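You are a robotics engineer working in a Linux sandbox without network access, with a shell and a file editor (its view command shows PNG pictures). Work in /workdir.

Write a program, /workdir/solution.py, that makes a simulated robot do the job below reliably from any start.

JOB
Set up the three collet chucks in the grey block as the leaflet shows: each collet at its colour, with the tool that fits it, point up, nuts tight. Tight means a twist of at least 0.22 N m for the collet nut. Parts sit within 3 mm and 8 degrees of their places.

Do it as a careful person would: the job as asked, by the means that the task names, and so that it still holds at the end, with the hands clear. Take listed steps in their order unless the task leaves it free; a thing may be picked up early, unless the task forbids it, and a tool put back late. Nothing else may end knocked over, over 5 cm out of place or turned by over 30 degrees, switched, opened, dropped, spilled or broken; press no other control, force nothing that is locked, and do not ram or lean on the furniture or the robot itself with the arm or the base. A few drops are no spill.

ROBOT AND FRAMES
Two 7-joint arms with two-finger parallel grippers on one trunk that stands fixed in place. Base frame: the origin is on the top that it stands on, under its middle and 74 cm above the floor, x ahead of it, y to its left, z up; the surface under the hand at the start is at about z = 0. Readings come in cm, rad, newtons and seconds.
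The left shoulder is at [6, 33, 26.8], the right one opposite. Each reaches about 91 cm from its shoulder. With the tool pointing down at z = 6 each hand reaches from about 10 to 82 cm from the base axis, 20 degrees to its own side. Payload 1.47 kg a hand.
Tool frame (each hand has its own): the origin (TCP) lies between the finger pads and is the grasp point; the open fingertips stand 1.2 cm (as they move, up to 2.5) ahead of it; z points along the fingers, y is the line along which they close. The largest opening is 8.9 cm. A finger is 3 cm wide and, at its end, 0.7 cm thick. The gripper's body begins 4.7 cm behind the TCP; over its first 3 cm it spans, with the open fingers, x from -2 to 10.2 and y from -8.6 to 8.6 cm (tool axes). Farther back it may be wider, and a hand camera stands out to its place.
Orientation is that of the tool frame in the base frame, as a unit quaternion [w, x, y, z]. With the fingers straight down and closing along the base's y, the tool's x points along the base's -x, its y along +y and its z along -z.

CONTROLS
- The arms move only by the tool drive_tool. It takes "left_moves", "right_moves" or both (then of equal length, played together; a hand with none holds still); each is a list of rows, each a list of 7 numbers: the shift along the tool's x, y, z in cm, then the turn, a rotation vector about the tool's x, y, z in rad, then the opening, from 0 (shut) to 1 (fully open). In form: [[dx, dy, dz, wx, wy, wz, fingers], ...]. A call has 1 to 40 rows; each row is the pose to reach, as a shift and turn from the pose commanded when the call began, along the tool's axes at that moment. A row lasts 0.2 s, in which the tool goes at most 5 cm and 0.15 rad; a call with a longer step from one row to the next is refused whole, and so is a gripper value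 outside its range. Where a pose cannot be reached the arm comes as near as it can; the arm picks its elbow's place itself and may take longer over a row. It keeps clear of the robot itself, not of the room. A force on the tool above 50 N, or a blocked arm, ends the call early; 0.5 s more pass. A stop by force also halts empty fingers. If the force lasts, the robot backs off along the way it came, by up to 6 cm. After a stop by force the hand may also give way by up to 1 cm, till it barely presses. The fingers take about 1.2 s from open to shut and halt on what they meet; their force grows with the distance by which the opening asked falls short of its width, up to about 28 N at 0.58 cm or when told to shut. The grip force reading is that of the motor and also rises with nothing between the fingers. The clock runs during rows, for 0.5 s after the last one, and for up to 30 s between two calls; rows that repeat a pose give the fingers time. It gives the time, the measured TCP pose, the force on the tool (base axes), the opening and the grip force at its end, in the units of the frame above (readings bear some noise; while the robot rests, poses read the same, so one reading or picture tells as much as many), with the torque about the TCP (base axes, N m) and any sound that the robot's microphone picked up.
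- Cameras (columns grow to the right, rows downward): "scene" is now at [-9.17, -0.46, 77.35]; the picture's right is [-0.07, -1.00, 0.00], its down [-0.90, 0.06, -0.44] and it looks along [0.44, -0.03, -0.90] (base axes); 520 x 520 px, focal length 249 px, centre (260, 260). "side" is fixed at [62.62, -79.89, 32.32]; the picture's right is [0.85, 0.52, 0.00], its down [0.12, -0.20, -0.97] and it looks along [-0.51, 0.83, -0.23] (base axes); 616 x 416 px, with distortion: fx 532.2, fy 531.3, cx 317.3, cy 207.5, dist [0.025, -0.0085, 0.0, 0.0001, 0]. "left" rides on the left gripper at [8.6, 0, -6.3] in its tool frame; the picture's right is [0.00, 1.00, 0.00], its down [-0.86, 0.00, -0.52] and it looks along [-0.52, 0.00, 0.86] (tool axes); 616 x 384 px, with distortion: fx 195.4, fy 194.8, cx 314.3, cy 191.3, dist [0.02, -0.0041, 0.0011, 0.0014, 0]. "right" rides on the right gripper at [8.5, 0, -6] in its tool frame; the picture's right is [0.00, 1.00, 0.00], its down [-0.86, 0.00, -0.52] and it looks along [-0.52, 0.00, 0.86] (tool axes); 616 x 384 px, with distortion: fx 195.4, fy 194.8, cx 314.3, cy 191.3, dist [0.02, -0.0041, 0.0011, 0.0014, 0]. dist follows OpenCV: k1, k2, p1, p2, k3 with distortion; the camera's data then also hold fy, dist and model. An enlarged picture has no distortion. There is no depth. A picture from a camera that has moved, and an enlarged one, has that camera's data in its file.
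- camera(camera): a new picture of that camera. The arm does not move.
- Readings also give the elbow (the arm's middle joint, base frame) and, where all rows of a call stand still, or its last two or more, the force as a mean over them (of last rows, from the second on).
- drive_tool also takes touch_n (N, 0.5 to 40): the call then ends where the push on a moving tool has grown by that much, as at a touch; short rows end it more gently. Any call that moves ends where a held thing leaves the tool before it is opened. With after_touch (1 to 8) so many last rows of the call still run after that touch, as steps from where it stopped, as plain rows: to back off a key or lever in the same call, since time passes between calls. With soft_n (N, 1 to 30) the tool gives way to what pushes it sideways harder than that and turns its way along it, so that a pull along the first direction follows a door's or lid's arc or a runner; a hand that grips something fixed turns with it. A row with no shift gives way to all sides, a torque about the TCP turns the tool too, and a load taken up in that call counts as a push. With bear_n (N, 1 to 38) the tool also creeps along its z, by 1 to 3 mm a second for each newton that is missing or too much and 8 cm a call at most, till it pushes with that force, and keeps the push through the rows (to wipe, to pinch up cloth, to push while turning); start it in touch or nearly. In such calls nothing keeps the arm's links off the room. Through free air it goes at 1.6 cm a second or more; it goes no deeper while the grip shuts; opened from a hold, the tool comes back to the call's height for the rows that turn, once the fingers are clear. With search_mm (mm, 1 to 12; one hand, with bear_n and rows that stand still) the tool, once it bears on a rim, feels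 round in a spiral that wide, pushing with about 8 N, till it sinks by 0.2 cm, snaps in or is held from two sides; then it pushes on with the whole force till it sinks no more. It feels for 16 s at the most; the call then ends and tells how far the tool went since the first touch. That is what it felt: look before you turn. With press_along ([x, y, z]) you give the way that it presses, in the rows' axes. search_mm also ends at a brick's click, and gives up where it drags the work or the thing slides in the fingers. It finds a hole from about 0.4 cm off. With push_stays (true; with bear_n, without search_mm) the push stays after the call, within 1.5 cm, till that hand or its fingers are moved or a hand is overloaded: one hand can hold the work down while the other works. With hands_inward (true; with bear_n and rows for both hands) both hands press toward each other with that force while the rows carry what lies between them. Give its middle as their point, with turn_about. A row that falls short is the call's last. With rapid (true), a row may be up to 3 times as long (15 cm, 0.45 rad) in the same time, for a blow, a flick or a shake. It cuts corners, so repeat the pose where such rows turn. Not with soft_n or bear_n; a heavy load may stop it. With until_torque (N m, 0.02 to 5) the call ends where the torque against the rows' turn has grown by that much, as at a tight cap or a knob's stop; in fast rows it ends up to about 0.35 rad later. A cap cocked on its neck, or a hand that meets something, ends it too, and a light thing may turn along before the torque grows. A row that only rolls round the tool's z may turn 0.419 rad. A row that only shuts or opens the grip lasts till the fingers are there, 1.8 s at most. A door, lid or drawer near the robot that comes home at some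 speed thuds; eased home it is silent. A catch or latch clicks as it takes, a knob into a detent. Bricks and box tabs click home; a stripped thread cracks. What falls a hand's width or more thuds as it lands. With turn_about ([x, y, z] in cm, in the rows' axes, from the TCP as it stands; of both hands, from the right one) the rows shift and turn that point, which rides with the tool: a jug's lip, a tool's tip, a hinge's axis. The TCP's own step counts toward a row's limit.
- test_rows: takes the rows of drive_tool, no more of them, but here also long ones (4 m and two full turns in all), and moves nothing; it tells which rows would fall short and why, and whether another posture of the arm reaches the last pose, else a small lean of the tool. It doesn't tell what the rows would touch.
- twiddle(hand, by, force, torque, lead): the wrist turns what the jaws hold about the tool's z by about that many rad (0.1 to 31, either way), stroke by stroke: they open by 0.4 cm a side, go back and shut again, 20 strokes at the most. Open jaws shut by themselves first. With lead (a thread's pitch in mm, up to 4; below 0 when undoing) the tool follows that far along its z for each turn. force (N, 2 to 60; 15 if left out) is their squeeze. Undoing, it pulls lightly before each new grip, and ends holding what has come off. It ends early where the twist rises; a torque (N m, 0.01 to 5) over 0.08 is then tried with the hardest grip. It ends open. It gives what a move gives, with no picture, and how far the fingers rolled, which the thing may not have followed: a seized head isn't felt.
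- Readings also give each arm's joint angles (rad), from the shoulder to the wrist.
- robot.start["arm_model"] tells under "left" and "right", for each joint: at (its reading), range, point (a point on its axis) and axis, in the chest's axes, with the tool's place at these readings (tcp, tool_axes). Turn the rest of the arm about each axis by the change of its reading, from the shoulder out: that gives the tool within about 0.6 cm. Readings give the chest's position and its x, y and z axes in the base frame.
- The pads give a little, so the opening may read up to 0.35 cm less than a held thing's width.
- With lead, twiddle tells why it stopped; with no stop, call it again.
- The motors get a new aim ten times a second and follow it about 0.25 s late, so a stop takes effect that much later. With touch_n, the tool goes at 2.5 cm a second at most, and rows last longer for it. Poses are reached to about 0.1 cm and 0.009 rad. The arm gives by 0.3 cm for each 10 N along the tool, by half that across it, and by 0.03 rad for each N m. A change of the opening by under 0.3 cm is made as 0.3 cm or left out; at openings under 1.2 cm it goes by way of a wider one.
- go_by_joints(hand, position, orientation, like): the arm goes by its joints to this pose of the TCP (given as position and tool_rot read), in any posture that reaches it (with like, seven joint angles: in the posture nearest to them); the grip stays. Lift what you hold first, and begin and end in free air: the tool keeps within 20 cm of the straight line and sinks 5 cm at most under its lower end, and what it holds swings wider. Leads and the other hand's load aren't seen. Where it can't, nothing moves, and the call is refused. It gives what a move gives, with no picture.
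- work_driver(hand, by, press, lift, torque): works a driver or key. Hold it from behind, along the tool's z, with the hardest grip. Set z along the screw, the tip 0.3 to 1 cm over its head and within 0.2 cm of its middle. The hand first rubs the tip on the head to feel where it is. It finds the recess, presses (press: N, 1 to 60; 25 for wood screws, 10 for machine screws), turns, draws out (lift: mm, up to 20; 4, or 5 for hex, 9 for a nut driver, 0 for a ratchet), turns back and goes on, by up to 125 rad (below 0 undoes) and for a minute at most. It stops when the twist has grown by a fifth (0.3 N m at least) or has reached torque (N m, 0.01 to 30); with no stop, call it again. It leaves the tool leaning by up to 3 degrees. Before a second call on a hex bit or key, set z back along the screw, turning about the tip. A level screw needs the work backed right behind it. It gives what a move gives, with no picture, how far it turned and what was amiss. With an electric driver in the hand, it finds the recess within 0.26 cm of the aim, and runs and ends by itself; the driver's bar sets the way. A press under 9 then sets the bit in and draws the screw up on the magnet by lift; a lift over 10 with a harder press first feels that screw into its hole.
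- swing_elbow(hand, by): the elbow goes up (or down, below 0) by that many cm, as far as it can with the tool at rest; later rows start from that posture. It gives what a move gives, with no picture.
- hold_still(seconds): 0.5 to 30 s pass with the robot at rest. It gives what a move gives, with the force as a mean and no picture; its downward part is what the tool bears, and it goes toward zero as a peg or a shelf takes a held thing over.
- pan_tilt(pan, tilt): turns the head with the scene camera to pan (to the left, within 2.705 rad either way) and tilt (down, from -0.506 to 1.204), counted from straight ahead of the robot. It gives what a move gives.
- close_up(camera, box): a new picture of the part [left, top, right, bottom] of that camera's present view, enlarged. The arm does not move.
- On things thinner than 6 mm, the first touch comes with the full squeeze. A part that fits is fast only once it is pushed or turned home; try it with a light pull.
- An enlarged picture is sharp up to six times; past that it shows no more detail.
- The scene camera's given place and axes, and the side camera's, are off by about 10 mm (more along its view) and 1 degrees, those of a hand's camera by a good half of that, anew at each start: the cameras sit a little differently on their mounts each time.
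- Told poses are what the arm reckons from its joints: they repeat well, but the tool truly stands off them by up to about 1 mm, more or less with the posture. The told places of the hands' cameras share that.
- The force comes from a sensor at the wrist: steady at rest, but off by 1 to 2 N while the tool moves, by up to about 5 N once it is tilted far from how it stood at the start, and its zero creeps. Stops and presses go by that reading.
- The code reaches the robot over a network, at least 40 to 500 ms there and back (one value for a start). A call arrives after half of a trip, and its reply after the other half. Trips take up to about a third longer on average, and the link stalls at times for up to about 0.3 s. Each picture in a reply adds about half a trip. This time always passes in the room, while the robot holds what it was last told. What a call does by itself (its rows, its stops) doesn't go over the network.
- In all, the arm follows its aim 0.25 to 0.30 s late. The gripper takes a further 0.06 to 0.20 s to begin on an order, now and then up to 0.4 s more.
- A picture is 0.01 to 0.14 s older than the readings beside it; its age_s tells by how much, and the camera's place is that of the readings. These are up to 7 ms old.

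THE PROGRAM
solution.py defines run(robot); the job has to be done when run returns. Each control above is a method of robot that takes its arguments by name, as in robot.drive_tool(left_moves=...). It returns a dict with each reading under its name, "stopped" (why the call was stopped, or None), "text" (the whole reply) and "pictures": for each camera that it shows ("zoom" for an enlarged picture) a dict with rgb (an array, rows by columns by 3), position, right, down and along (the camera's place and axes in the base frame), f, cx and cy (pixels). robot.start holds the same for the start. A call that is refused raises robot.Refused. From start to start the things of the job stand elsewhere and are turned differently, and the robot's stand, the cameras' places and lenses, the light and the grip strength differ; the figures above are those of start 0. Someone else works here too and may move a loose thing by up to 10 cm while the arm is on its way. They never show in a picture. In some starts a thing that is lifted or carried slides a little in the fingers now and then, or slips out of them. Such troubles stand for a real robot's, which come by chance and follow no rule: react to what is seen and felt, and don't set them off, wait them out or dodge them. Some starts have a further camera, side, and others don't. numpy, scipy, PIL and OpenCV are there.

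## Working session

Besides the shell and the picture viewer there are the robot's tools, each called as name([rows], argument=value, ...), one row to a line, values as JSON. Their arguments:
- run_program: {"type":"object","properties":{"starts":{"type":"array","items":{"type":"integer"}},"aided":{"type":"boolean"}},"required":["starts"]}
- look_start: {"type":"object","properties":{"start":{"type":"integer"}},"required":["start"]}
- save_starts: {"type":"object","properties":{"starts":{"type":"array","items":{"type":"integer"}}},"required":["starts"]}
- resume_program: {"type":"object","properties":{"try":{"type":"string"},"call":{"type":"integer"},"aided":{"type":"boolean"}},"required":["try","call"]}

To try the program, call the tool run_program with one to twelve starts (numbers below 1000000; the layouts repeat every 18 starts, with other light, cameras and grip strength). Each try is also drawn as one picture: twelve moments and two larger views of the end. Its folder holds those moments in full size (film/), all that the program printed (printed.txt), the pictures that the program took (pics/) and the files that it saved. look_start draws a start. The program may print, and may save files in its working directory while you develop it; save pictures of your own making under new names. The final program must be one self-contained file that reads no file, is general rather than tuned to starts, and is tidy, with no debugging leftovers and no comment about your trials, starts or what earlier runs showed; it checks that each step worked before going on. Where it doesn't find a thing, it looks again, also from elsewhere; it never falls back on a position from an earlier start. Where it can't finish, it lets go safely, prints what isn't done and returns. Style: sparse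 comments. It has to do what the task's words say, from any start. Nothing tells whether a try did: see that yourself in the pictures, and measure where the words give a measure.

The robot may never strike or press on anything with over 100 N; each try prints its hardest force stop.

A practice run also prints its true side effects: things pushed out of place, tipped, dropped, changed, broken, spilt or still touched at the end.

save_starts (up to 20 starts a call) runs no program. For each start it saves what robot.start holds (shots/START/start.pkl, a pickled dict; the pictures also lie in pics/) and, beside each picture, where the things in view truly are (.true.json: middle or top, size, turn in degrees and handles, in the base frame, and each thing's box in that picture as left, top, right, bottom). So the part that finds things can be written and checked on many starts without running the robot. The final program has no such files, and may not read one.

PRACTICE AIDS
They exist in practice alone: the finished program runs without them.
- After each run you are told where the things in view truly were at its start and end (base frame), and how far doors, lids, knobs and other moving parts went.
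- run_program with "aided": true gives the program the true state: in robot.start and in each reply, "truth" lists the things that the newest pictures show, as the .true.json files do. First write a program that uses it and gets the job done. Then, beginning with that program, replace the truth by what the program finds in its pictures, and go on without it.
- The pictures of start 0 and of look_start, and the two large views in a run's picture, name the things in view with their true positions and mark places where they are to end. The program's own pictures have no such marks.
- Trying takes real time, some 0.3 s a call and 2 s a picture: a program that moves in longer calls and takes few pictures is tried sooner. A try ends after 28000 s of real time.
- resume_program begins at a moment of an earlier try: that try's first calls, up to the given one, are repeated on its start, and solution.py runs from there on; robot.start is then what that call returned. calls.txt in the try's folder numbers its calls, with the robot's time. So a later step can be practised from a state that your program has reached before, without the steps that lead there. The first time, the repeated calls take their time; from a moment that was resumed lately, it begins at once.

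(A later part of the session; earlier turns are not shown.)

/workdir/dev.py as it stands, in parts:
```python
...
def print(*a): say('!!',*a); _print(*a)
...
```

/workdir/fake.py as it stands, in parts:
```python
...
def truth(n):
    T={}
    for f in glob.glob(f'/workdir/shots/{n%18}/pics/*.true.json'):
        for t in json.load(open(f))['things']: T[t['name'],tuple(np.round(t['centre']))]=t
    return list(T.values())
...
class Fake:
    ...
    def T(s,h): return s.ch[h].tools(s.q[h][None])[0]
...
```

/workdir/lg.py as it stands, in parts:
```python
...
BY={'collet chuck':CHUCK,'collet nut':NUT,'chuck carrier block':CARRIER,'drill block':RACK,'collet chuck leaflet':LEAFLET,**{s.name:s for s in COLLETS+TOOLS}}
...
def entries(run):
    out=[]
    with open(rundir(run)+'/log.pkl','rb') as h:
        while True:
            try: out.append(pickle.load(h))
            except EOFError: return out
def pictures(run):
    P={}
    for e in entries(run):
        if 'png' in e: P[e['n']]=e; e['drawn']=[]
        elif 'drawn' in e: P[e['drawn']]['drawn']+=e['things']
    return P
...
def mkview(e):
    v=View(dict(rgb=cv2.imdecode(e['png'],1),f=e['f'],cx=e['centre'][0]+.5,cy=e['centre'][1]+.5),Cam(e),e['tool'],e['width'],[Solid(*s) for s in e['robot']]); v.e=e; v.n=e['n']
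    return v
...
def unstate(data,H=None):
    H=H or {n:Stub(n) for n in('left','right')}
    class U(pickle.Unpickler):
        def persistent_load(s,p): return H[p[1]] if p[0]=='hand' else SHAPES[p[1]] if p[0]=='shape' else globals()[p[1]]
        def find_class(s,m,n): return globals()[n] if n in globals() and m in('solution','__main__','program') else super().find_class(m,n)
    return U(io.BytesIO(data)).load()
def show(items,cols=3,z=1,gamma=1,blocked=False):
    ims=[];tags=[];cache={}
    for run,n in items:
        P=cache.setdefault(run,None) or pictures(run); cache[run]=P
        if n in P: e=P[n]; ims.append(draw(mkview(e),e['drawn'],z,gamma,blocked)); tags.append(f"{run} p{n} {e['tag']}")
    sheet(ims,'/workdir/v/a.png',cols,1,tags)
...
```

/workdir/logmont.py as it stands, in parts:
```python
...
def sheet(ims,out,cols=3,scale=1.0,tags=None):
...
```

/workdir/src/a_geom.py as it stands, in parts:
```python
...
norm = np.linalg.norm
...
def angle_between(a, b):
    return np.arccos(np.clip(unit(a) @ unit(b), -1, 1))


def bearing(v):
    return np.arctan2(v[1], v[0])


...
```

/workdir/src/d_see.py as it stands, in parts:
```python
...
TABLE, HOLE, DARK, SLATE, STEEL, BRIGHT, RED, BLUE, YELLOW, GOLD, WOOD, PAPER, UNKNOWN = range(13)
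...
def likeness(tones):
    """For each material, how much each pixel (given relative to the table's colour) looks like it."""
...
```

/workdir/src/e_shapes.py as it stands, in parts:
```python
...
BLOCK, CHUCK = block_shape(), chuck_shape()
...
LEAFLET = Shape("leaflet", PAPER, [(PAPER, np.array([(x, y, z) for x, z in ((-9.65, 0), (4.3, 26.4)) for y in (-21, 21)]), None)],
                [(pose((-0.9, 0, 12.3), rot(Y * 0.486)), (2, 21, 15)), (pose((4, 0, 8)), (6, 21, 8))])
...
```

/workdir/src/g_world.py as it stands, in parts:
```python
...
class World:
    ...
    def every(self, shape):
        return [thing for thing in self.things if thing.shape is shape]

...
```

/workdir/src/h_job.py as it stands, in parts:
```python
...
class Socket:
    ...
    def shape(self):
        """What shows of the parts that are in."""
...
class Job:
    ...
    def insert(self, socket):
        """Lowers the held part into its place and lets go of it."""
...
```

run_program(starts=[9,10,11,12,13,14,15,16,17], aided=true)

```text
start 9: the program ran to its end; ended at 130 s after 62 calls; force stops 0; side effects: none; picture: runs/025_start9/film.png
truly, at the start (base frame, cm): collet chuck middle [13.2, 24.1, 4.8], turned 143.0 degrees; red collet middle [16.9, -23.1, 1.7], turned -3.0 degrees; gold drill middle [48.5, -31.4, 4.9], turned -95.0 degrees; collet chuck middle [47.1, 5.6, 4.8], turned 12.0 degrees; blue collet middle [27.7, -43.0, 1.7], turned -162.0 degrees; silver reamer middle [48.1, -36.2, 4.9], turned -95.0 degrees; collet chuck middle [38.5, 2.5, 4.8], turned 135.0 degrees; yellow collet middle [19.8, -29.1, 1.7], turned 45.0 degrees; black tap middle [48.9, -26.7, 4.9], turned -95.0 degrees; collet nut middle [36.4, -27.0, 1.0], turned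 30.0 degrees; collet nut middle [41.6, -39.1, 1.0], turned -99.0 degrees; collet nut middle [23.0, -52.6, 1.0], turned -126.0 degrees; chuck carrier block middle [30.5, 14.0, 2.7], turned -90.0 degrees; drill block middle [48.5, -31.4, 1.5], turned -95.0 degrees; collet chuck leaflet middle [64.6, -10.1, 13.3], turned -91.0 degrees
truly, at the end (base frame, cm): collet chuck middle [13.2, 24.1, 4.8], turned 143.0 degrees; red collet middle [16.9, -23.1, 1.7], turned -3.0 degrees; gold drill middle [48.5, -31.4, 4.9], turned -95.0 degrees; collet chuck middle [47.1, 5.6, 4.8], turned 12.0 degrees; blue collet middle [27.7, -43.0, 1.7], turned -162.0 degrees; silver reamer middle [48.1, -36.2, 4.9], turned -95.0 degrees; collet chuck middle [38.5, 2.5, 4.8], turned 135.0 degrees; yellow collet middle [19.8, -29.1, 1.7], turned 45.0 degrees; black tap middle [48.9, -26.7, 4.9], turned -95.0 degrees; collet nut middle [36.4, -27.0, 1.0], turned 30.0 degrees; collet nut middle [41.6, -39.1, 1.0], turned -99.0 degrees; collet nut middle [23.0, -52.6, 1.0], turned -126.0 degrees; drill block middle [48.5, -31.4, 1.5], turned -95.0 degrees

start 10: the program ran to its end; ended at 84 s after 50 calls; force stops 0; side effects: none; picture: runs/025_start10/film.png
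truly, at the start (base frame, cm): collet chuck middle [23.5, 40.6, 5.4], turned -82.0 degrees; red collet middle [4.9, -12.2, 1.7], turned -134.0 degrees; gold drill middle [44.2, -21.3, 4.9], turned -74.0 degrees; collet chuck middle [39.7, 25.1, 4.8], turned -105.0 degrees; blue collet middle [7.8, -20.1, 1.7], turned -74.0 degrees; silver reamer middle [45.6, -25.9, 4.9], turned -74.0 degrees; collet chuck middle [22.7, 18.6, 2.3], turned 93.0 degrees; yellow collet middle [14.3, -5.6, 1.7], turned -118.0 degrees; black tap middle [42.9, -16.7, 4.9], turned -74.0 degrees; collet nut middle [40.3, -6.7, 1.0], turned 97.0 degrees; collet nut middle [27.9, -23.3, 1.0], turned -139.0 degrees; collet nut middle [35.6, -37.1, 1.0], turned -161.0 degrees; collet chuck leaflet middle [55.7, 12.9, 13.3], turned -93.0 degrees; chuck carrier block middle [24.4, 33.9, 2.7], turned -82.0 degrees; drill block middle [44.2, -21.3, 1.5], turned -74.0 degrees
truly, at the end (base frame, cm): collet chuck middle [23.5, 40.6, 5.4], turned -82.0 degrees; red collet middle [4.9, -12.2, 1.7], turned -134.0 degrees; gold drill middle [44.2, -21.3, 4.9], turned -74.0 degrees; collet chuck middle [39.7, 25.1, 4.8], turned -105.0 degrees; blue collet middle [7.8, -20.1, 1.7], turned -74.0 degrees; silver reamer middle [45.6, -25.9, 4.9], turned -74.0 degrees; collet chuck middle [22.7, 18.6, 2.3], turned 93.0 degrees; yellow collet middle [14.3, -5.6, 1.7], turned -118.0 degrees; black tap middle [42.9, -16.7, 4.9], turned -74.0 degrees; collet nut middle [40.3, -6.7, 1.0], turned 97.0 degrees; collet nut middle [27.9, -23.3, 1.0], turned -139.0 degrees; collet nut middle [35.6, -37.1, 1.0], turned -161.0 degrees

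start 11: the program ran to its end; ended at 61 s after 35 calls; force stops 0; side effects: none; picture: runs/025_start11/film.png
truly, at the start (base frame, cm): collet chuck middle [18.0, 24.3, 2.2], turned -102.0 degrees; red collet middle [21.4, -41.3, 1.7], turned -81.0 degrees; gold drill middle [38.4, -29.8, 4.9], turned -97.0 degrees; collet chuck middle [36.0, 14.2, 4.8], turned 6.0 degrees; blue collet middle [26.7, -47.4, 1.7], turned 83.0 degrees; silver reamer middle [37.8, -34.5, 4.9], turned -97.0 degrees; collet chuck middle [37.4, 0.7, 2.2], turned -46.0 degrees; yellow collet middle [15.3, -22.8, 1.7], turned 50.0 degrees; black tap middle [38.9, -25.0, 4.9], turned -97.0 degrees; collet nut middle [19.4, -29.0, 1.0], turned -63.0 degrees; collet nut middle [31.4, -46.1, 1.0], turned -177.0 degrees; collet nut middle [32.6, -52.6, 1.0], turned -142.0 degrees; collet chuck leaflet middle [56.0, -21.3, 13.3], turned -83.0 degrees; chuck carrier block middle [27.9, 15.4, 2.7], turned -85.0 degrees; drill block middle [38.4, -29.8, 1.5], turned -97.0 degrees
truly, at the end (base frame, cm): collet chuck middle [18.0, 24.3, 2.2], turned -102.0 degrees; red collet middle [21.4, -41.3, 1.7], turned -81.0 degrees; gold drill middle [38.4, -29.8, 4.9], turned -97.0 degrees; collet chuck middle [36.0, 14.2, 4.8], turned 6.0 degrees; blue collet middle [26.7, -47.4, 1.7], turned 83.0 degrees; silver reamer middle [37.8, -34.5, 4.9], turned -97.0 degrees; collet chuck middle [37.4, 0.7, 2.2], turned -46.0 degrees; yellow collet middle [15.3, -22.8, 1.7], turned 50.0 degrees; black tap middle [38.9, -25.0, 4.9], turned -97.0 degrees; collet nut middle [19.4, -29.0, 1.0], turned -63.0 degrees; collet nut middle [31.4, -46.1, 1.0], turned -177.0 degrees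; collet nut middle [32.6, -52.6, 1.0], turned -142.0 degrees

start 12: the program ran to its end; ended at 59 s after 35 calls; force stops 0; side effects: none; picture: runs/025_start12/film.png
truly, at the start (base frame, cm): collet chuck middle [41.9, 26.2, 4.8], turned 27.0 degrees; red collet middle [26.8, -34.5, 1.7], turned -102.0 degrees; gold drill middle [47.1, -30.6, 4.9], turned -79.0 degrees; collet chuck middle [39.6, 14.6, 4.8], turned 26.0 degrees; blue collet middle [15.4, -40.7, 1.7], turned 96.0 degrees; silver reamer middle [48.0, -35.3, 4.9], turned -79.0 degrees; collet chuck middle [20.2, 2.9, 5.4], turned -113.0 degrees; yellow collet middle [13.5, -24.5, 1.7], turned -63.0 degrees; black tap middle [46.2, -25.8, 4.9], turned -79.0 degrees; collet nut middle [38.6, -18.1, 1.0], turned 132.0 degrees; collet nut middle [38.3, -33.8, 1.0], turned -164.0 degrees; collet nut middle [43.4, -48.5, 1.0], turned -2.0 degrees; chuck carrier block middle [22.9, 9.1, 2.7], turned -113.0 degrees; collet chuck leaflet middle [63.8, -17.8, 13.3], turned -93.0 degrees; drill block middle [47.1, -30.6, 1.5], turned -79.0 degrees
truly, at the end (base frame, cm): collet chuck middle [41.9, 26.2, 4.8], turned 27.0 degrees; red collet middle [26.8, -34.5, 1.7], turned -102.0 degrees; gold drill middle [47.1, -30.6, 4.9], turned -79.0 degrees; collet chuck middle [39.6, 14.6, 4.8], turned 26.0 degrees; blue collet middle [15.4, -40.7, 1.7], turned 96.0 degrees; silver reamer middle [48.0, -35.3, 4.9], turned -79.0 degrees; collet chuck middle [20.2, 2.9, 5.4], turned -113.0 degrees; yellow collet middle [13.5, -24.5, 1.7], turned -63.0 degrees; black tap middle [46.2, -25.8, 4.9], turned -79.0 degrees; collet nut middle [38.6, -18.1, 1.0], turned 132.0 degrees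; collet nut middle [38.3, -33.8, 1.0], turned -164.0 degrees; collet nut middle [43.4, -48.5, 1.0], turned -2.0 degrees; drill block middle [47.1, -30.6, 1.5], turned -79.0 degrees

start 13: the program ran to its end; ended at 65 s after 38 calls; force stops 0; side effects: none; picture: runs/025_start13/film.png
truly, at the start (base frame, cm): collet chuck middle [43.1, 21.8, 4.8], turned -163.0 degrees; red collet middle [16.6, -25.7, 1.7], turned -105.0 degrees; gold drill middle [42.1, -28.1, 4.9], turned -100.0 degrees; collet chuck middle [35.8, 22.7, 4.8], turned 84.0 degrees; blue collet middle [31.9, -26.1, 1.7], turned -31.0 degrees; silver reamer middle [41.3, -32.8, 4.9], turned -100.0 degrees; collet chuck middle [41.0, 4.5, 4.8], turned -133.0 degrees; yellow collet middle [16.8, -12.7, 1.7], turned 119.0 degrees; black tap middle [42.9, -23.4, 4.9], turned -100.0 degrees; collet nut middle [37.3, -15.4, 1.0], turned 122.0 degrees; collet nut middle [26.2, -30.3, 1.0], turned -60.0 degrees; collet nut middle [19.5, -46.6, 1.0], turned -19.0 degrees; collet chuck leaflet middle [62.9, -15.2, 13.3], turned -93.0 degrees; drill block middle [42.1, -28.1, 1.5], turned -100.0 degrees; chuck carrier block middle [30.5, 24.0, 2.7], turned -90.0 degrees
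truly, at the end (base frame, cm): collet chuck middle [43.1, 21.8, 4.8], turned -163.0 degrees; red collet middle [16.6, -25.7, 1.7], turned -105.0 degrees; gold drill middle [42.1, -28.1, 4.9], turned -100.0 degrees; collet chuck middle [35.8, 22.7, 4.8], turned 84.0 degrees; blue collet middle [31.9, -26.1, 1.7], turned -31.0 degrees; silver reamer middle [41.3, -32.8, 4.9], turned -100.0 degrees; collet chuck middle [41.0, 4.5, 4.8], turned -133.0 degrees; yellow collet middle [16.8, -12.7, 1.7], turned 119.0 degrees; black tap middle [42.9, -23.4, 4.9], turned -100.0 degrees; collet nut middle [37.3, -15.4, 1.0], turned 122.0 degrees; collet nut middle [26.2, -30.3, 1.0], turned -60.0 degrees; collet nut middle [19.5, -46.6, 1.0], turned -19.0 degrees; drill block middle [42.1, -28.1, 1.5], turned -100.0 degrees

start 14: the program ran to its end; ended at 88 s after 45 calls; force stops 0; side effects: none; picture: runs/025_start14/film.png
truly, at the start (base frame, cm): collet chuck middle [29.6, 32.9, 4.8], turned -85.0 degrees; red collet middle [8.2, -18.8, 1.7], turned -177.0 degrees; gold drill middle [39.1, -29.7, 4.9], turned -74.0 degrees; collet chuck middle [25.2, 23.4, 4.8], turned 27.0 degrees; blue collet middle [21.7, -36.0, 1.7], turned 90.0 degrees; silver reamer middle [40.4, -34.4, 4.9], turned -74.0 degrees; collet chuck middle [49.7, 5.5, 2.3], turned -59.0 degrees; yellow collet middle [18.9, -23.1, 1.7], turned -117.0 degrees; black tap middle [37.7, -25.1, 4.9], turned -74.0 degrees; collet nut middle [29.0, -29.0, 1.0], turned -134.0 degrees; collet nut middle [28.5, -41.3, 1.0], turned 25.0 degrees; collet nut middle [19.9, -45.2, 1.0], turned 112.0 degrees; chuck carrier block middle [42.0, 8.1, 2.7], turned -88.0 degrees;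 drill block middle [39.1, -29.7, 1.5], turned -74.0 degrees; collet chuck leaflet middle [65.6, -12.7, 13.3], turned -90.0 degrees
truly, at the end (base frame, cm): collet chuck middle [29.6, 32.9, 4.8], turned -85.0 degrees; red collet middle [8.2, -18.8, 1.7], turned -177.0 degrees; gold drill middle [39.1, -29.7, 4.9], turned -74.0 degrees; collet chuck middle [25.2, 23.4, 4.8], turned 27.0 degrees; blue collet middle [21.7, -36.0, 1.7], turned 90.0 degrees; silver reamer middle [40.4, -34.4, 4.9], turned -74.0 degrees; collet chuck middle [49.7, 5.5, 2.3], turned -59.0 degrees; yellow collet middle [18.9, -23.1, 1.7], turned -117.0 degrees; black tap middle [37.7, -25.1, 4.9], turned -74.0 degrees; collet nut middle [29.0, -29.0, 1.0], turned -134.0 degrees; collet nut middle [28.5, -41.3, 1.0], turned 25.0 degrees; collet nut middle [19.9, -45.2, 1.0], turned 112.0 degrees; chuck carrier block middle [42.0, 8.1, 2.7], turned -88.0 degrees; collet chuck leaflet middle [65.6, -12.7, 13.3], turned -90.0 degrees

start 15: the program ran to its end; ended at 68 s after 36 calls; force stops 0; side effects: none; picture: runs/025_start15/film.png
truly, at the start (base frame, cm): collet chuck middle [51.3, 21.5, 4.8], turned 57.0 degrees; red collet middle [17.3, -16.3, 1.7], turned -145.0 degrees; gold drill middle [45.4, -27.4, 4.9], turned -76.0 degrees; collet chuck middle [40.9, 8.0, 4.8], turned -153.0 degrees; blue collet middle [32.6, -40.3, 1.7], turned -168.0 degrees; silver reamer middle [46.5, -32.1, 4.9], turned -76.0 degrees; collet chuck middle [33.2, 6.0, 4.8], turned -135.0 degrees; yellow collet middle [16.1, -23.6, 1.7], turned 78.0 degrees; black tap middle [44.2, -22.8, 4.9], turned -76.0 degrees; collet nut middle [39.1, -12.9, 1.0], turned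 -103.0 degrees; collet nut middle [34.3, -29.0, 1.0], turned -70.0 degrees; collet nut middle [18.0, -35.2, 1.0], turned 30.0 degrees; chuck carrier block middle [30.5, 24.0, 2.7], turned -90.0 degrees; collet chuck leaflet middle [62.6, -13.9, 13.3], turned -85.0 degrees; drill block middle [45.4, -27.4, 1.5], turned -76.0 degrees
truly, at the end (base frame, cm): collet chuck middle [51.3, 21.5, 4.8], turned 57.0 degrees; red collet middle [17.3, -16.3, 1.7], turned -145.0 degrees; gold drill middle [45.4, -27.4, 4.9], turned -76.0 degrees; collet chuck middle [40.9, 8.0, 4.8], turned -153.0 degrees; blue collet middle [32.6, -40.3, 1.7], turned -168.0 degrees; silver reamer middle [46.5, -32.1, 4.9], turned -76.0 degrees; collet chuck middle [33.2, 6.0, 4.8], turned -135.0 degrees; yellow collet middle [16.1, -23.6, 1.7], turned 78.0 degrees; black tap middle [44.2, -22.8, 4.9], turned -76.0 degrees; collet nut middle [39.1, -12.9, 1.0], turned -103.0 degrees; collet nut middle [34.3, -29.0, 1.0], turned -70.0 degrees; collet nut middle [18.0, -35.2, 1.0], turned 30.0 degrees; drill block middle [45.4, -27.4, 1.5], turned -76.0 degrees

start 16: the program ran to its end; ended at 73 s after 44 calls; force stops 0; side effects: none; picture: runs/025_start16/film.png
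truly, at the start (base frame, cm): collet chuck middle [43.6, 29.4, 4.8], turned 59.0 degrees; red collet middle [30.3, -33.5, 1.7], turned 109.0 degrees; gold drill middle [47.5, -28.1, 4.9], turned -69.0 degrees; collet chuck middle [48.3, 10.3, 4.8], turned -148.0 degrees; blue collet middle [15.1, -39.0, 1.7], turned 124.0 degrees; silver reamer middle [49.2, -32.6, 4.9], turned -69.0 degrees; collet chuck middle [26.2, 6.9, 2.3], turned -158.0 degrees; yellow collet middle [15.5, -25.9, 1.7], turned 138.0 degrees; black tap middle [45.8, -23.6, 4.9], turned -69.0 degrees; collet nut middle [17.4, -17.5, 1.0], turned -142.0 degrees; collet nut middle [30.8, -28.2, 1.0], turned -73.0 degrees; collet nut middle [35.6, -47.3, 1.0], turned -2.0 degrees; collet chuck leaflet middle [64.0, -13.5, 13.3], turned -90.0 degrees; chuck carrier block middle [30.5, 19.3, 2.7], turned -90.0 degrees; drill block middle [47.5, -28.1, 1.5], turned -69.0 degrees
truly, at the end (base frame, cm): collet chuck middle [43.6, 29.4, 4.8], turned 59.0 degrees; red collet middle [30.3, -33.5, 1.7], turned 109.0 degrees; gold drill middle [47.5, -28.1, 4.9], turned -69.0 degrees; collet chuck middle [48.3, 10.3, 4.8], turned -148.0 degrees; blue collet middle [15.1, -39.0, 1.7], turned 124.0 degrees; silver reamer middle [49.2, -32.6, 4.9], turned -69.0 degrees; collet chuck middle [26.2, 6.9, 2.3], turned -158.0 degrees; yellow collet middle [15.5, -25.9, 1.7], turned 138.0 degrees; black tap middle [45.8, -23.6, 4.9], turned -69.0 degrees; collet nut middle [17.4, -17.5, 1.0], turned -142.0 degrees; collet nut middle [30.8, -28.2, 1.0], turned -73.0 degrees; collet nut middle [35.6, -47.3, 1.0], turned -2.0 degrees; collet chuck leaflet middle [64.0, -13.5, 13.3], turned -90.0 degrees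; drill block middle [47.5, -28.1, 1.5], turned -69.0 degrees; chuck carrier block middle [30.5, 19.3, 2.7], turned -90.0 degrees

start 17: the program ran to its end; ended at 143 s after 61 calls; force stops 0; side effects: none; picture: runs/025_start17/film.png
truly, at the start (base frame, cm): collet chuck middle [22.4, 23.9, 4.8], turned -51.0 degrees; red collet middle [29.6, -41.2, 1.7], turned -3.0 degrees; gold drill middle [44.0, -37.5, 4.9], turned -94.0 degrees; collet chuck middle [43.8, 20.3, 4.8], turned 2.0 degrees; blue collet middle [26.7, -49.0, 1.7], turned -92.0 degrees; silver reamer middle [43.7, -42.3, 4.9], turned -94.0 degrees; collet chuck middle [45.0, 6.7, 4.8], turned -51.0 degrees; yellow collet middle [34.6, -18.9, 1.7], turned -37.0 degrees; black tap middle [44.4, -32.7, 4.9], turned -94.0 degrees; collet nut middle [38.7, -26.3, 1.0], turned -12.0 degrees; collet nut middle [35.8, -34.9, 1.0], turned 30.0 degrees; collet nut middle [24.5, -56.0, 1.0], turned -79.0 degrees; chuck carrier block middle [30.5, 14.0, 2.7], turned -90.0 degrees; collet chuck leaflet middle [64.6, -11.1, 13.3], turned -88.0 degrees; drill block middle [44.0, -37.5, 1.5], turned -94.0 degrees
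truly, at the end (base frame, cm): collet chuck middle [22.4, 23.9, 4.8], turned -51.0 degrees; red collet middle [29.6, -41.2, 1.7], turned -3.0 degrees; gold drill middle [44.0, -37.5, 4.9], turned -94.0 degrees; collet chuck middle [43.8, 20.3, 4.8], turned 2.0 degrees; blue collet middle [26.7, -49.0, 1.7], turned -92.0 degrees; silver reamer middle [43.7, -42.3, 4.9], turned -94.0 degrees; collet chuck middle [45.0, 6.7, 4.8], turned -51.0 degrees; yellow collet middle [34.6, -18.9, 1.7], turned -37.0 degrees; black tap middle [44.4, -32.7, 4.9], turned -94.0 degrees; collet nut middle [38.7, -26.3, 1.0], turned -12.0 degrees; collet nut middle [35.8, -34.9, 1.0], turned 30.0 degrees; collet nut middle [24.5, -56.0, 1.0], turned -79.0 degrees
```

```bash
cd /workdir; cat > /tmp/s.py <<'E'
import sys; sys.path.insert(0,'/workdir')
from fake import *
S={}
for n in range(18):
    run=f'024_{n}' if n<9 else f'025_{n}'
    e=[e for e in entries(run) if 'checkpoint' in e][-1]
    d,hs=unstate(e['state']); W=d['world']; errs=[]
    for u in truth(n):
        c=[(norm((np.array(u['centre'])-(t.T[:3,3] if t.shape is LEAFLET else t.middle))[:2]),t) for t in W.things if BY[u['name']] is t.shape]
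        dd,t=min(c,key=lambda x:x[0]) if c else (99,None)
        if not t or dd>t.error+.1 or t.shape.round and (u['tilt']>45)==t.upright: errs.append((u['name'],round(float(dd),2),t and round(float(t.error),2),t and float(t.T[2,2].round(1))))
        if u['tilt']>45 and t: S[n,round(u['centre'][0])]=round(np.degrees(bearing(t.axis))); errs.append(('lying',u['yaw'],u['tilt'],S[n,round(u['centre'][0])],round(np.degrees(angle_between(t.axis,Z)))))
    print(n,W.every(BLOCK)[0].T[:2,3],sum(1 for x in entries(run) if x.get('tag','').startswith('look')),errs)
print(S)
E
python3 /tmp/s.py; tail -3 runs/025_start9/say.txt; grep -c . runs/025_start9/say.txt; grep -hE "TEST|REFUSED|STOPPED|FAILED" runs/025*/say.txt | head
```

```text
0 [26.86 -4.97] 1 [('lying', 33.0, 79, 130, 79)]
1 [26.74  5.07] 4 []
2 [ 27.47 -20.  ] 9 [('collet chuck', 0.56, 0.43, 1.0), ('red collet', 0.44, 0.3, 1.0), ('gold drill', 0.57, 0.47, 1.0), ('collet chuck', 0.55, 0.38, 1.0), ('silver reamer', 0.61, 0.47, 1.0), ('collet chuck', 0.47, 0.35, 1.0), ('yellow collet', 0.58, 0.34, 1.0), ('black tap', 0.62, 0.47, 1.0), ('collet nut', 0.63, 0.46, 1.0), ('collet nut', 0.53, 0.26, 1.0), ('collet nut', 0.52, 0.26, 1.0), ('chuck carrier block', 0.72, 0.39, 1.0), ('drill block', 0.57, 0.47, 1.0), ('collet chuck leaflet', 99.0, None, None)]
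3 [ 21.84 -30.14] 5 [('collet nut', 9.93, 0.35, 1.0)]
4 [ 26.92 -25.3 ] 2 [('lying', -72.0, 74, 2, 75), ('collet chuck', 0.39, 0.27, 0.2), ('lying', 56.0, 74, -46, 80)]
5 [26.91  5.04] 4 []
6 [ 21.78 -20.07] 6 [('lying', -119.0, 75, 61, 76)]
7 [21.85 -9.89] 4 [('lying', -98.0, 74, 144, 74)]
8 [ 26.92 -15.03] 5 []
9 [ 27.08 -14.98] 9 [('collet chuck', 33.08, 0.36, 1.0)]
10 [26.96  5.04] 6 [('lying', 93.0, 90, -175, 88), ('collet chuck leaflet', 1.44, 0.29, 1.0)]
11 [ 27.26 -14.98] 3 [('lying', -102.0, 74, -176, 72), ('lying', -46.0, 74, 17, 74)]
12 [ 27.11 -15.02] 3 []
13 [26.81 -5.  ] 3 [('collet chuck', 0.47, 0.36, 1.0)]
14 [27.19 -9.99] 5 [('lying', -59.0, 90, 31, 90)]
15 [26.81 -5.01] 3 []
16 [26.96 -9.94] 5 [('lying', -158.0, 90, 111, 90)]
17 [ 26.9  -15.07] 9 [('collet chuck leaflet', 99.0, None, None)]
{(0, 21): 130, (4, 29): 2, (4, 26): -46, (6, 15): 61, (7, 19): 144, (10, 23): -175, (11, 18): -176, (11, 37): 17, (14, 50): 31, (16, 26): 111}
[61 p15 112s] go look right [ 18.5 -42.3  30.1] yaw 150 pitch 0 cost 0.7
[62 p16 112s]  refine grey block sup 0.91 [ 27.16 -14.98  -0.  ] spin 0.0
[62 p16 114s] observe eye [ 26. -47.  36.] missing ['chuck']
25
[41 p11 82s] TEST left hand would fall short: row 15, 16, 17, 18, 19, 20 (row 15: joint 7 at its end (1 is at the shoulder); short by 3.7 cm and 2.548 rad; another posture of the arm reaches the last pose)
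[42 p11 83s] TEST left hand would fall short: row 14, 15, 16, 17, 18, 19, 20 (row 14: joint 7 at its end (1 is at the shoulder); short by 3.1 cm and 2.217 rad; another posture of the arm reaches the last pose)
[43 p11 84s] TEST left hand would fall short: row 12, 13, 14, 15, 16, 17, 18, 19, 20 (row 12: joint 7 at its end (1 is at the shoulder); short by 2.9 cm and 2.112 rad; another posture of the arm reaches the last pose)
[17 p4 34s] TEST right hand would fall short: row 17 (row 17: the arm would meet the robot's body; short by 3.4 cm and 3.281 rad; another posture of the arm reaches the last pose)
[18 p4 35s] TEST right hand would fall short: row 13, 14, 15, 16, 17, 18, 19, 20 (row 13: the arm would meet the robot's body; short by 1.3 cm and 2.531 rad; another posture of the arm reaches the last pose)
[17 p4 33s] TEST right hand would fall short: row 17 (row 17: the arm would meet the robot's body; short by 3.4 cm and 3.281 rad; another posture of the arm reaches the last pose)
[48 p14 95s] TEST right hand would fall short: row 17, 18, 19, 20 (row 17: the arm would meet the robot's body; short by 2.5 cm and 1.71 rad; another posture of the arm reaches the last pose)
[16 p4 26s] TEST right hand would fall short: row 17 (row 17: the arm would meet the robot's body; short by 3.4 cm and 3.281 rad; another posture of the arm reaches the last pose)
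```

```bash
cd /workdir; grep -E "observe|go " runs/025_start9/say.txt | cut -c1-150| head -20; python3 - <<'E'
from lg import *
it=[]
for r in('025_9','025_17'):
    it+=[(r,n) for n,e in pictures(r).items() if e['tag'].startswith('look')][:6]
show(it,cols=3,blocked=True)
E
```

```text
[4 p-1 5s] go look right [ 34.8 -12.1  33.7] yaw -0 pitch 15 cost 0.2
[15 p4 23s] observe eye [ 28. -12.  42.] missing ['leaflet', 'chuck', 'nut']
[20 p4 32s] go look left [35.4 41.8 33.6] yaw 60 pitch 15 cost 0.2
[31 p9 46s] observe eye [32. 35. 42.] missing ['leaflet', 'chuck']
[35 p9 54s] go look right [ 41.9 -48.8  33.7] yaw 150 pitch 15 cost 0.2
[36 p10 58s] observe eye [ 48. -52.  42.] missing ['leaflet', 'chuck']
[38 p10 62s] go look right [  7.8 -44.1  34.8] yaw 120 pitch 0 cost 1.5
[39 p11 69s] observe eye [ 12. -51.  41.] missing ['leaflet', 'chuck']
[42 p11 75s] go look right [ 4.3 13.2 33.7] yaw -90 pitch 15 cost 0.8
[43 p12 77s] observe eye [ 4. 20. 42.] missing ['leaflet', 'chuck']
[45 p12 81s] go look right [44.8  4.5 30.1] yaw 150 pitch 30 cost 0.5
[46 p13 84s] observe eye [49.  2. 40.] missing ['chuck']
[51 p13 94s] go look left [ 19.6 -11.1  29.7] yaw 30 pitch 30 cost 2.2
[52 p14 95s] observe eye [ 15. -13.  40.] missing ['chuck']
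[58 p14 104s] go look right [17.6 14.9 25.9] yaw 120 pitch -15 cost 3.2
[59 p15 107s] observe eye [23.  6. 30.] missing ['chuck']
[61 p15 112s] go look right [ 18.5 -42.3  30.1] yaw 150 pitch 0 cost 0.7
[62 p16 114s] observe eye [ 26. -47.  36.] missing ['chuck']
```

View /workdir/v/a.png

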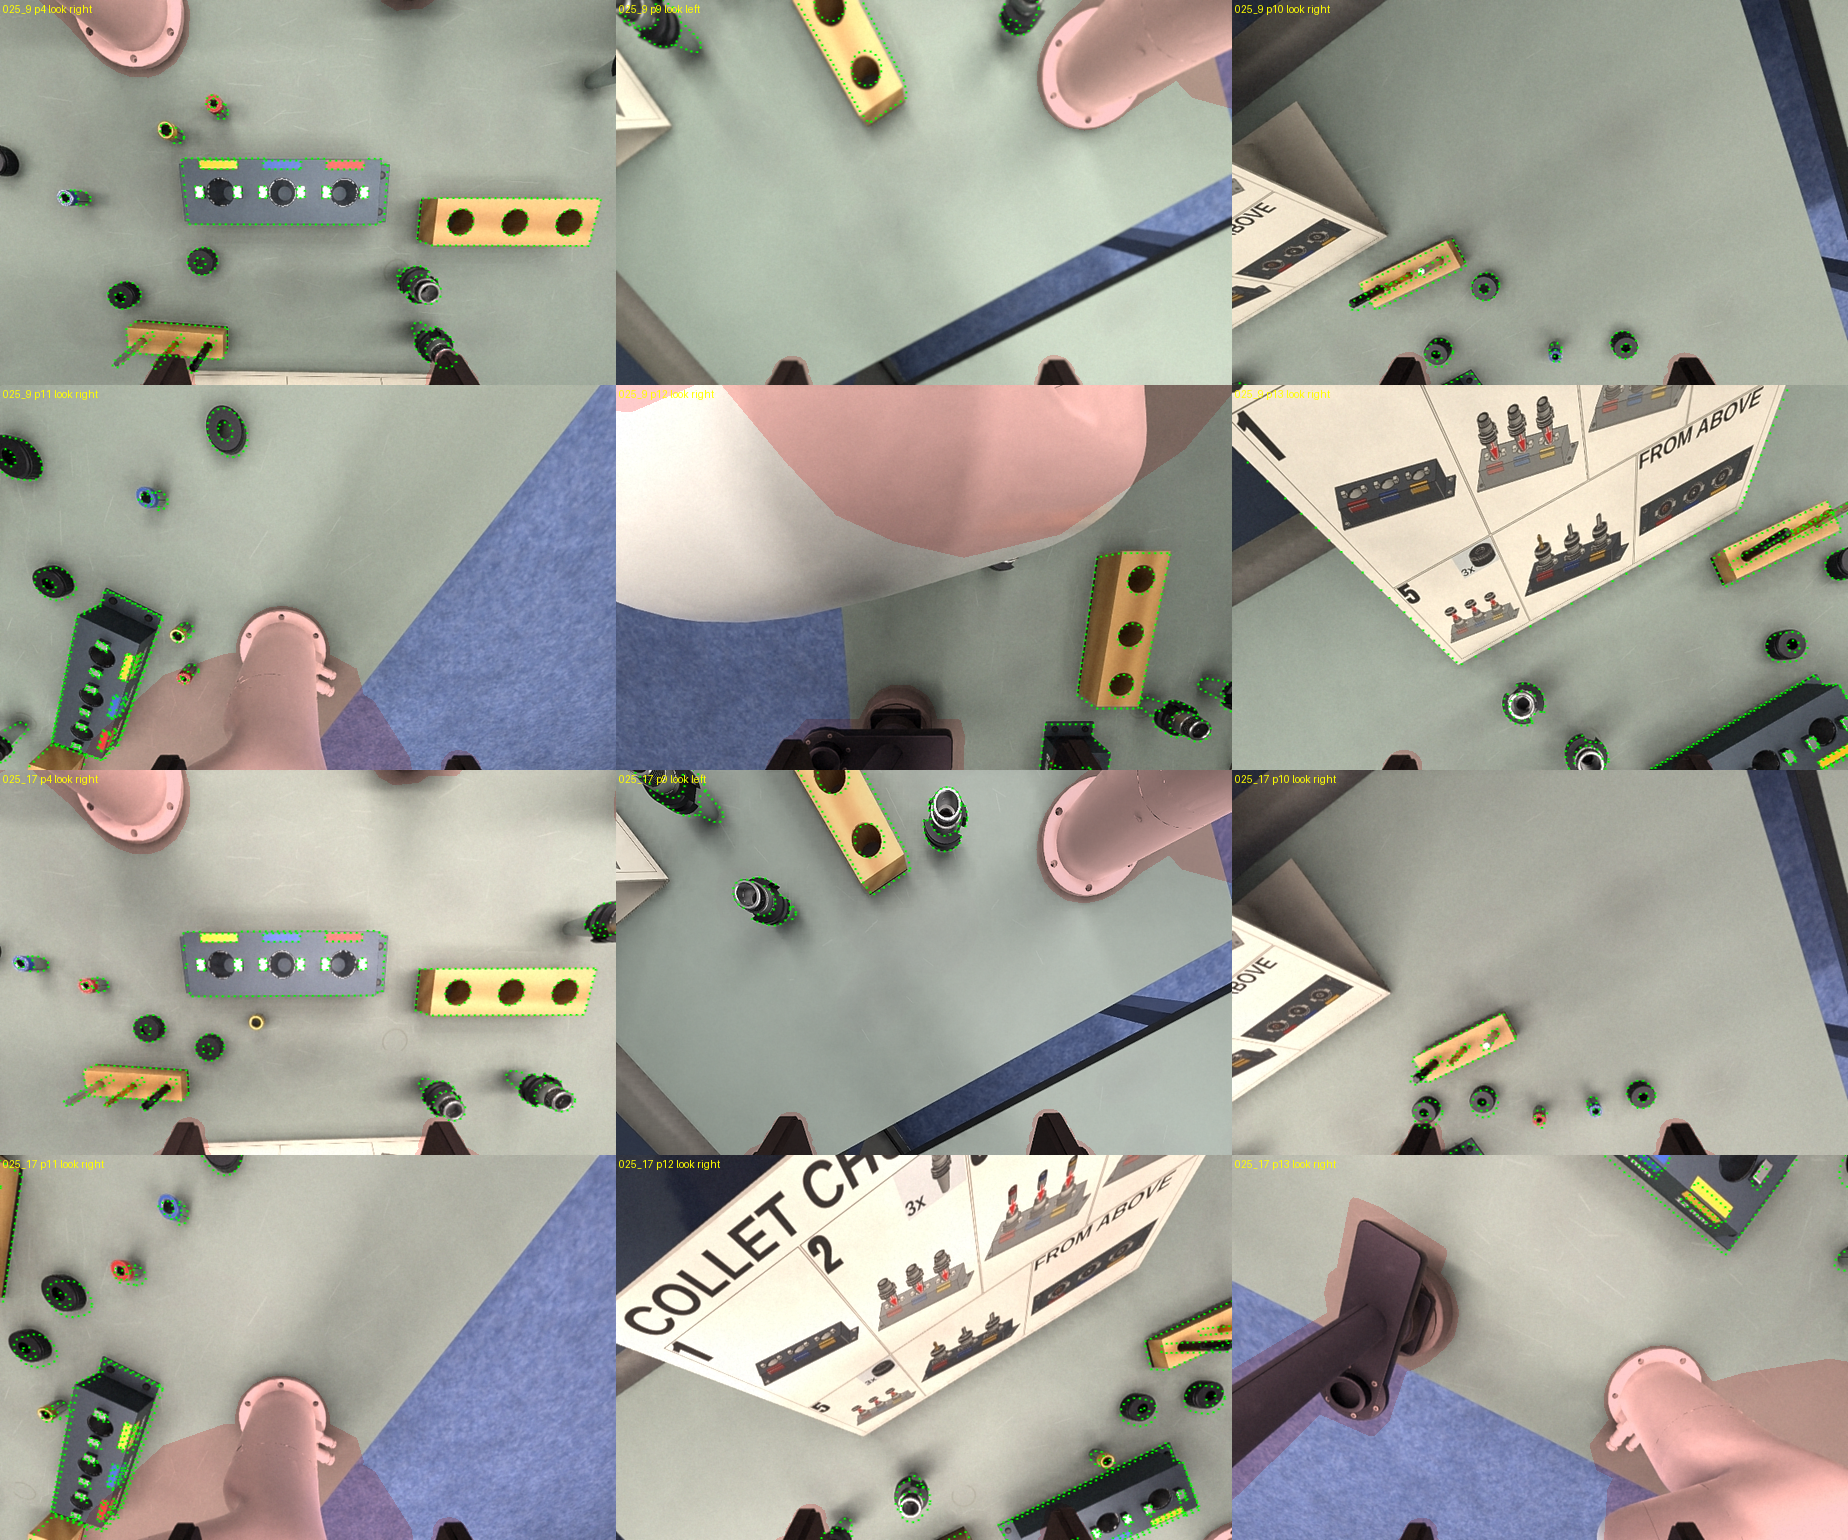

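```bash
cd /workdir; cat dbg.py; python3 dbg.py 025_17:12:leaflet 2>&1 | tail -20;  python3 dbg.py 025_17:10:leaflet 2>&1 | tail -20
```

```text
from lg import *
import lg
def debug(run,n,names):
    e=pictures(run)[n]; v=mkview(e); W=unstate(e['state'])[0]['world']
    m0,r0,s0=Evidence.match,World.refine,Evidence.spots
    def m(s,shape,poses,reach):
        r=m0(s,shape,poses,reach)
        if shape.name in names and r.share>.05: print('  match',shape.name,len(poses),r.T[:3,3],'up %.1f gain %.1f share %.2f seen %.2f clut %.2f'%(r.T[2,2],r.gain,r.share,r.seen,r.clutter))
        return r
    def rf(w,t,views,reach):
        r=r0(w,t,views,reach)
        if t.shape.name in names: print('  refine',t.shape.name,t.T[:3,3],'sup %.2f'%r); out.append((t.shape,t.T))
        return r
    def sp(s,shape,c,l):
        r=s0(s,shape,c,l)
        if any(SHAPES[x].key==shape.key for x in names): print('spots',shape.name,np.round(r).tolist())
        return r
    out=[]; Evidence.match,World.refine,Evidence.spots=m,rf,sp
    print('==',run,n); W.observe(v); Evidence.match,World.refine,Evidence.spots=m0,r0,s0
    print('missing',[s.name for s in W.due if W.missing(s)])
    return draw(v,out,blocked=True)
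if __name__=='__main__':
    sheet([debug(r,int(n),x.replace('_',' ').split(',')) for r,n,x in (a.split(':') for a in sys.argv[1:])],'v/a.png',3)
== 025_17 12
spots leaflet [[466.0, 66.0], [333.0, 146.0], [600.0, 13.0], [200.0, 200.0]]
  match leaflet 17 [ 69.19 -34.82   0.  ] up 1.0 gain 12.5 share 0.07 seen 0.47 clut 0.06
missing ['leaflet']
== 025_17 10
spots leaflet [[66.0, 146.0], [226.0, 280.0], [13.0, 280.0]]
missing ['leaflet', 'yellow collet']
```

```bash
cd /workdir; cat > /tmp/l.py <<'E'
import sys; sys.path.insert(0,'/workdir')
from lg import *
ims=[]
for r,n in(('025_17',12),('025_17',10),('025_9',13),('024_2',13)):
    e=pictures(r)[n]; v=mkview(e); print(r,n,e['tint'],v.rgb[100,100],v.rgb[300,400],v.tones[100,100])
    ims+=[v.rgb.astype('u1'),(np.dstack([v.likeness[PAPER],v.likeness[TABLE],v.on_table*.5])*255).astype('u1')]
sheet(ims,'/workdir/v/a.png',4,.7)
E
python3 /tmp/l.py
```

```text
025_17 12 [147.13 146.92 136.32] [255. 251. 231.] [193. 190. 177.] [1.34 1.32 1.31]
025_17 10 [147.13 146.92 136.32] [115. 118. 109.] [171. 170. 159.] [0.67 0.68 0.68]
025_9 13 [129.49 134.71 123.99] [236. 223. 200.] [157. 162. 149.] [1.5  1.36 1.33]
024_2 13 [138.25 147.36 131.01] [170. 182. 162.] [132. 139. 124.] [1.03 1.03 1.03]
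```

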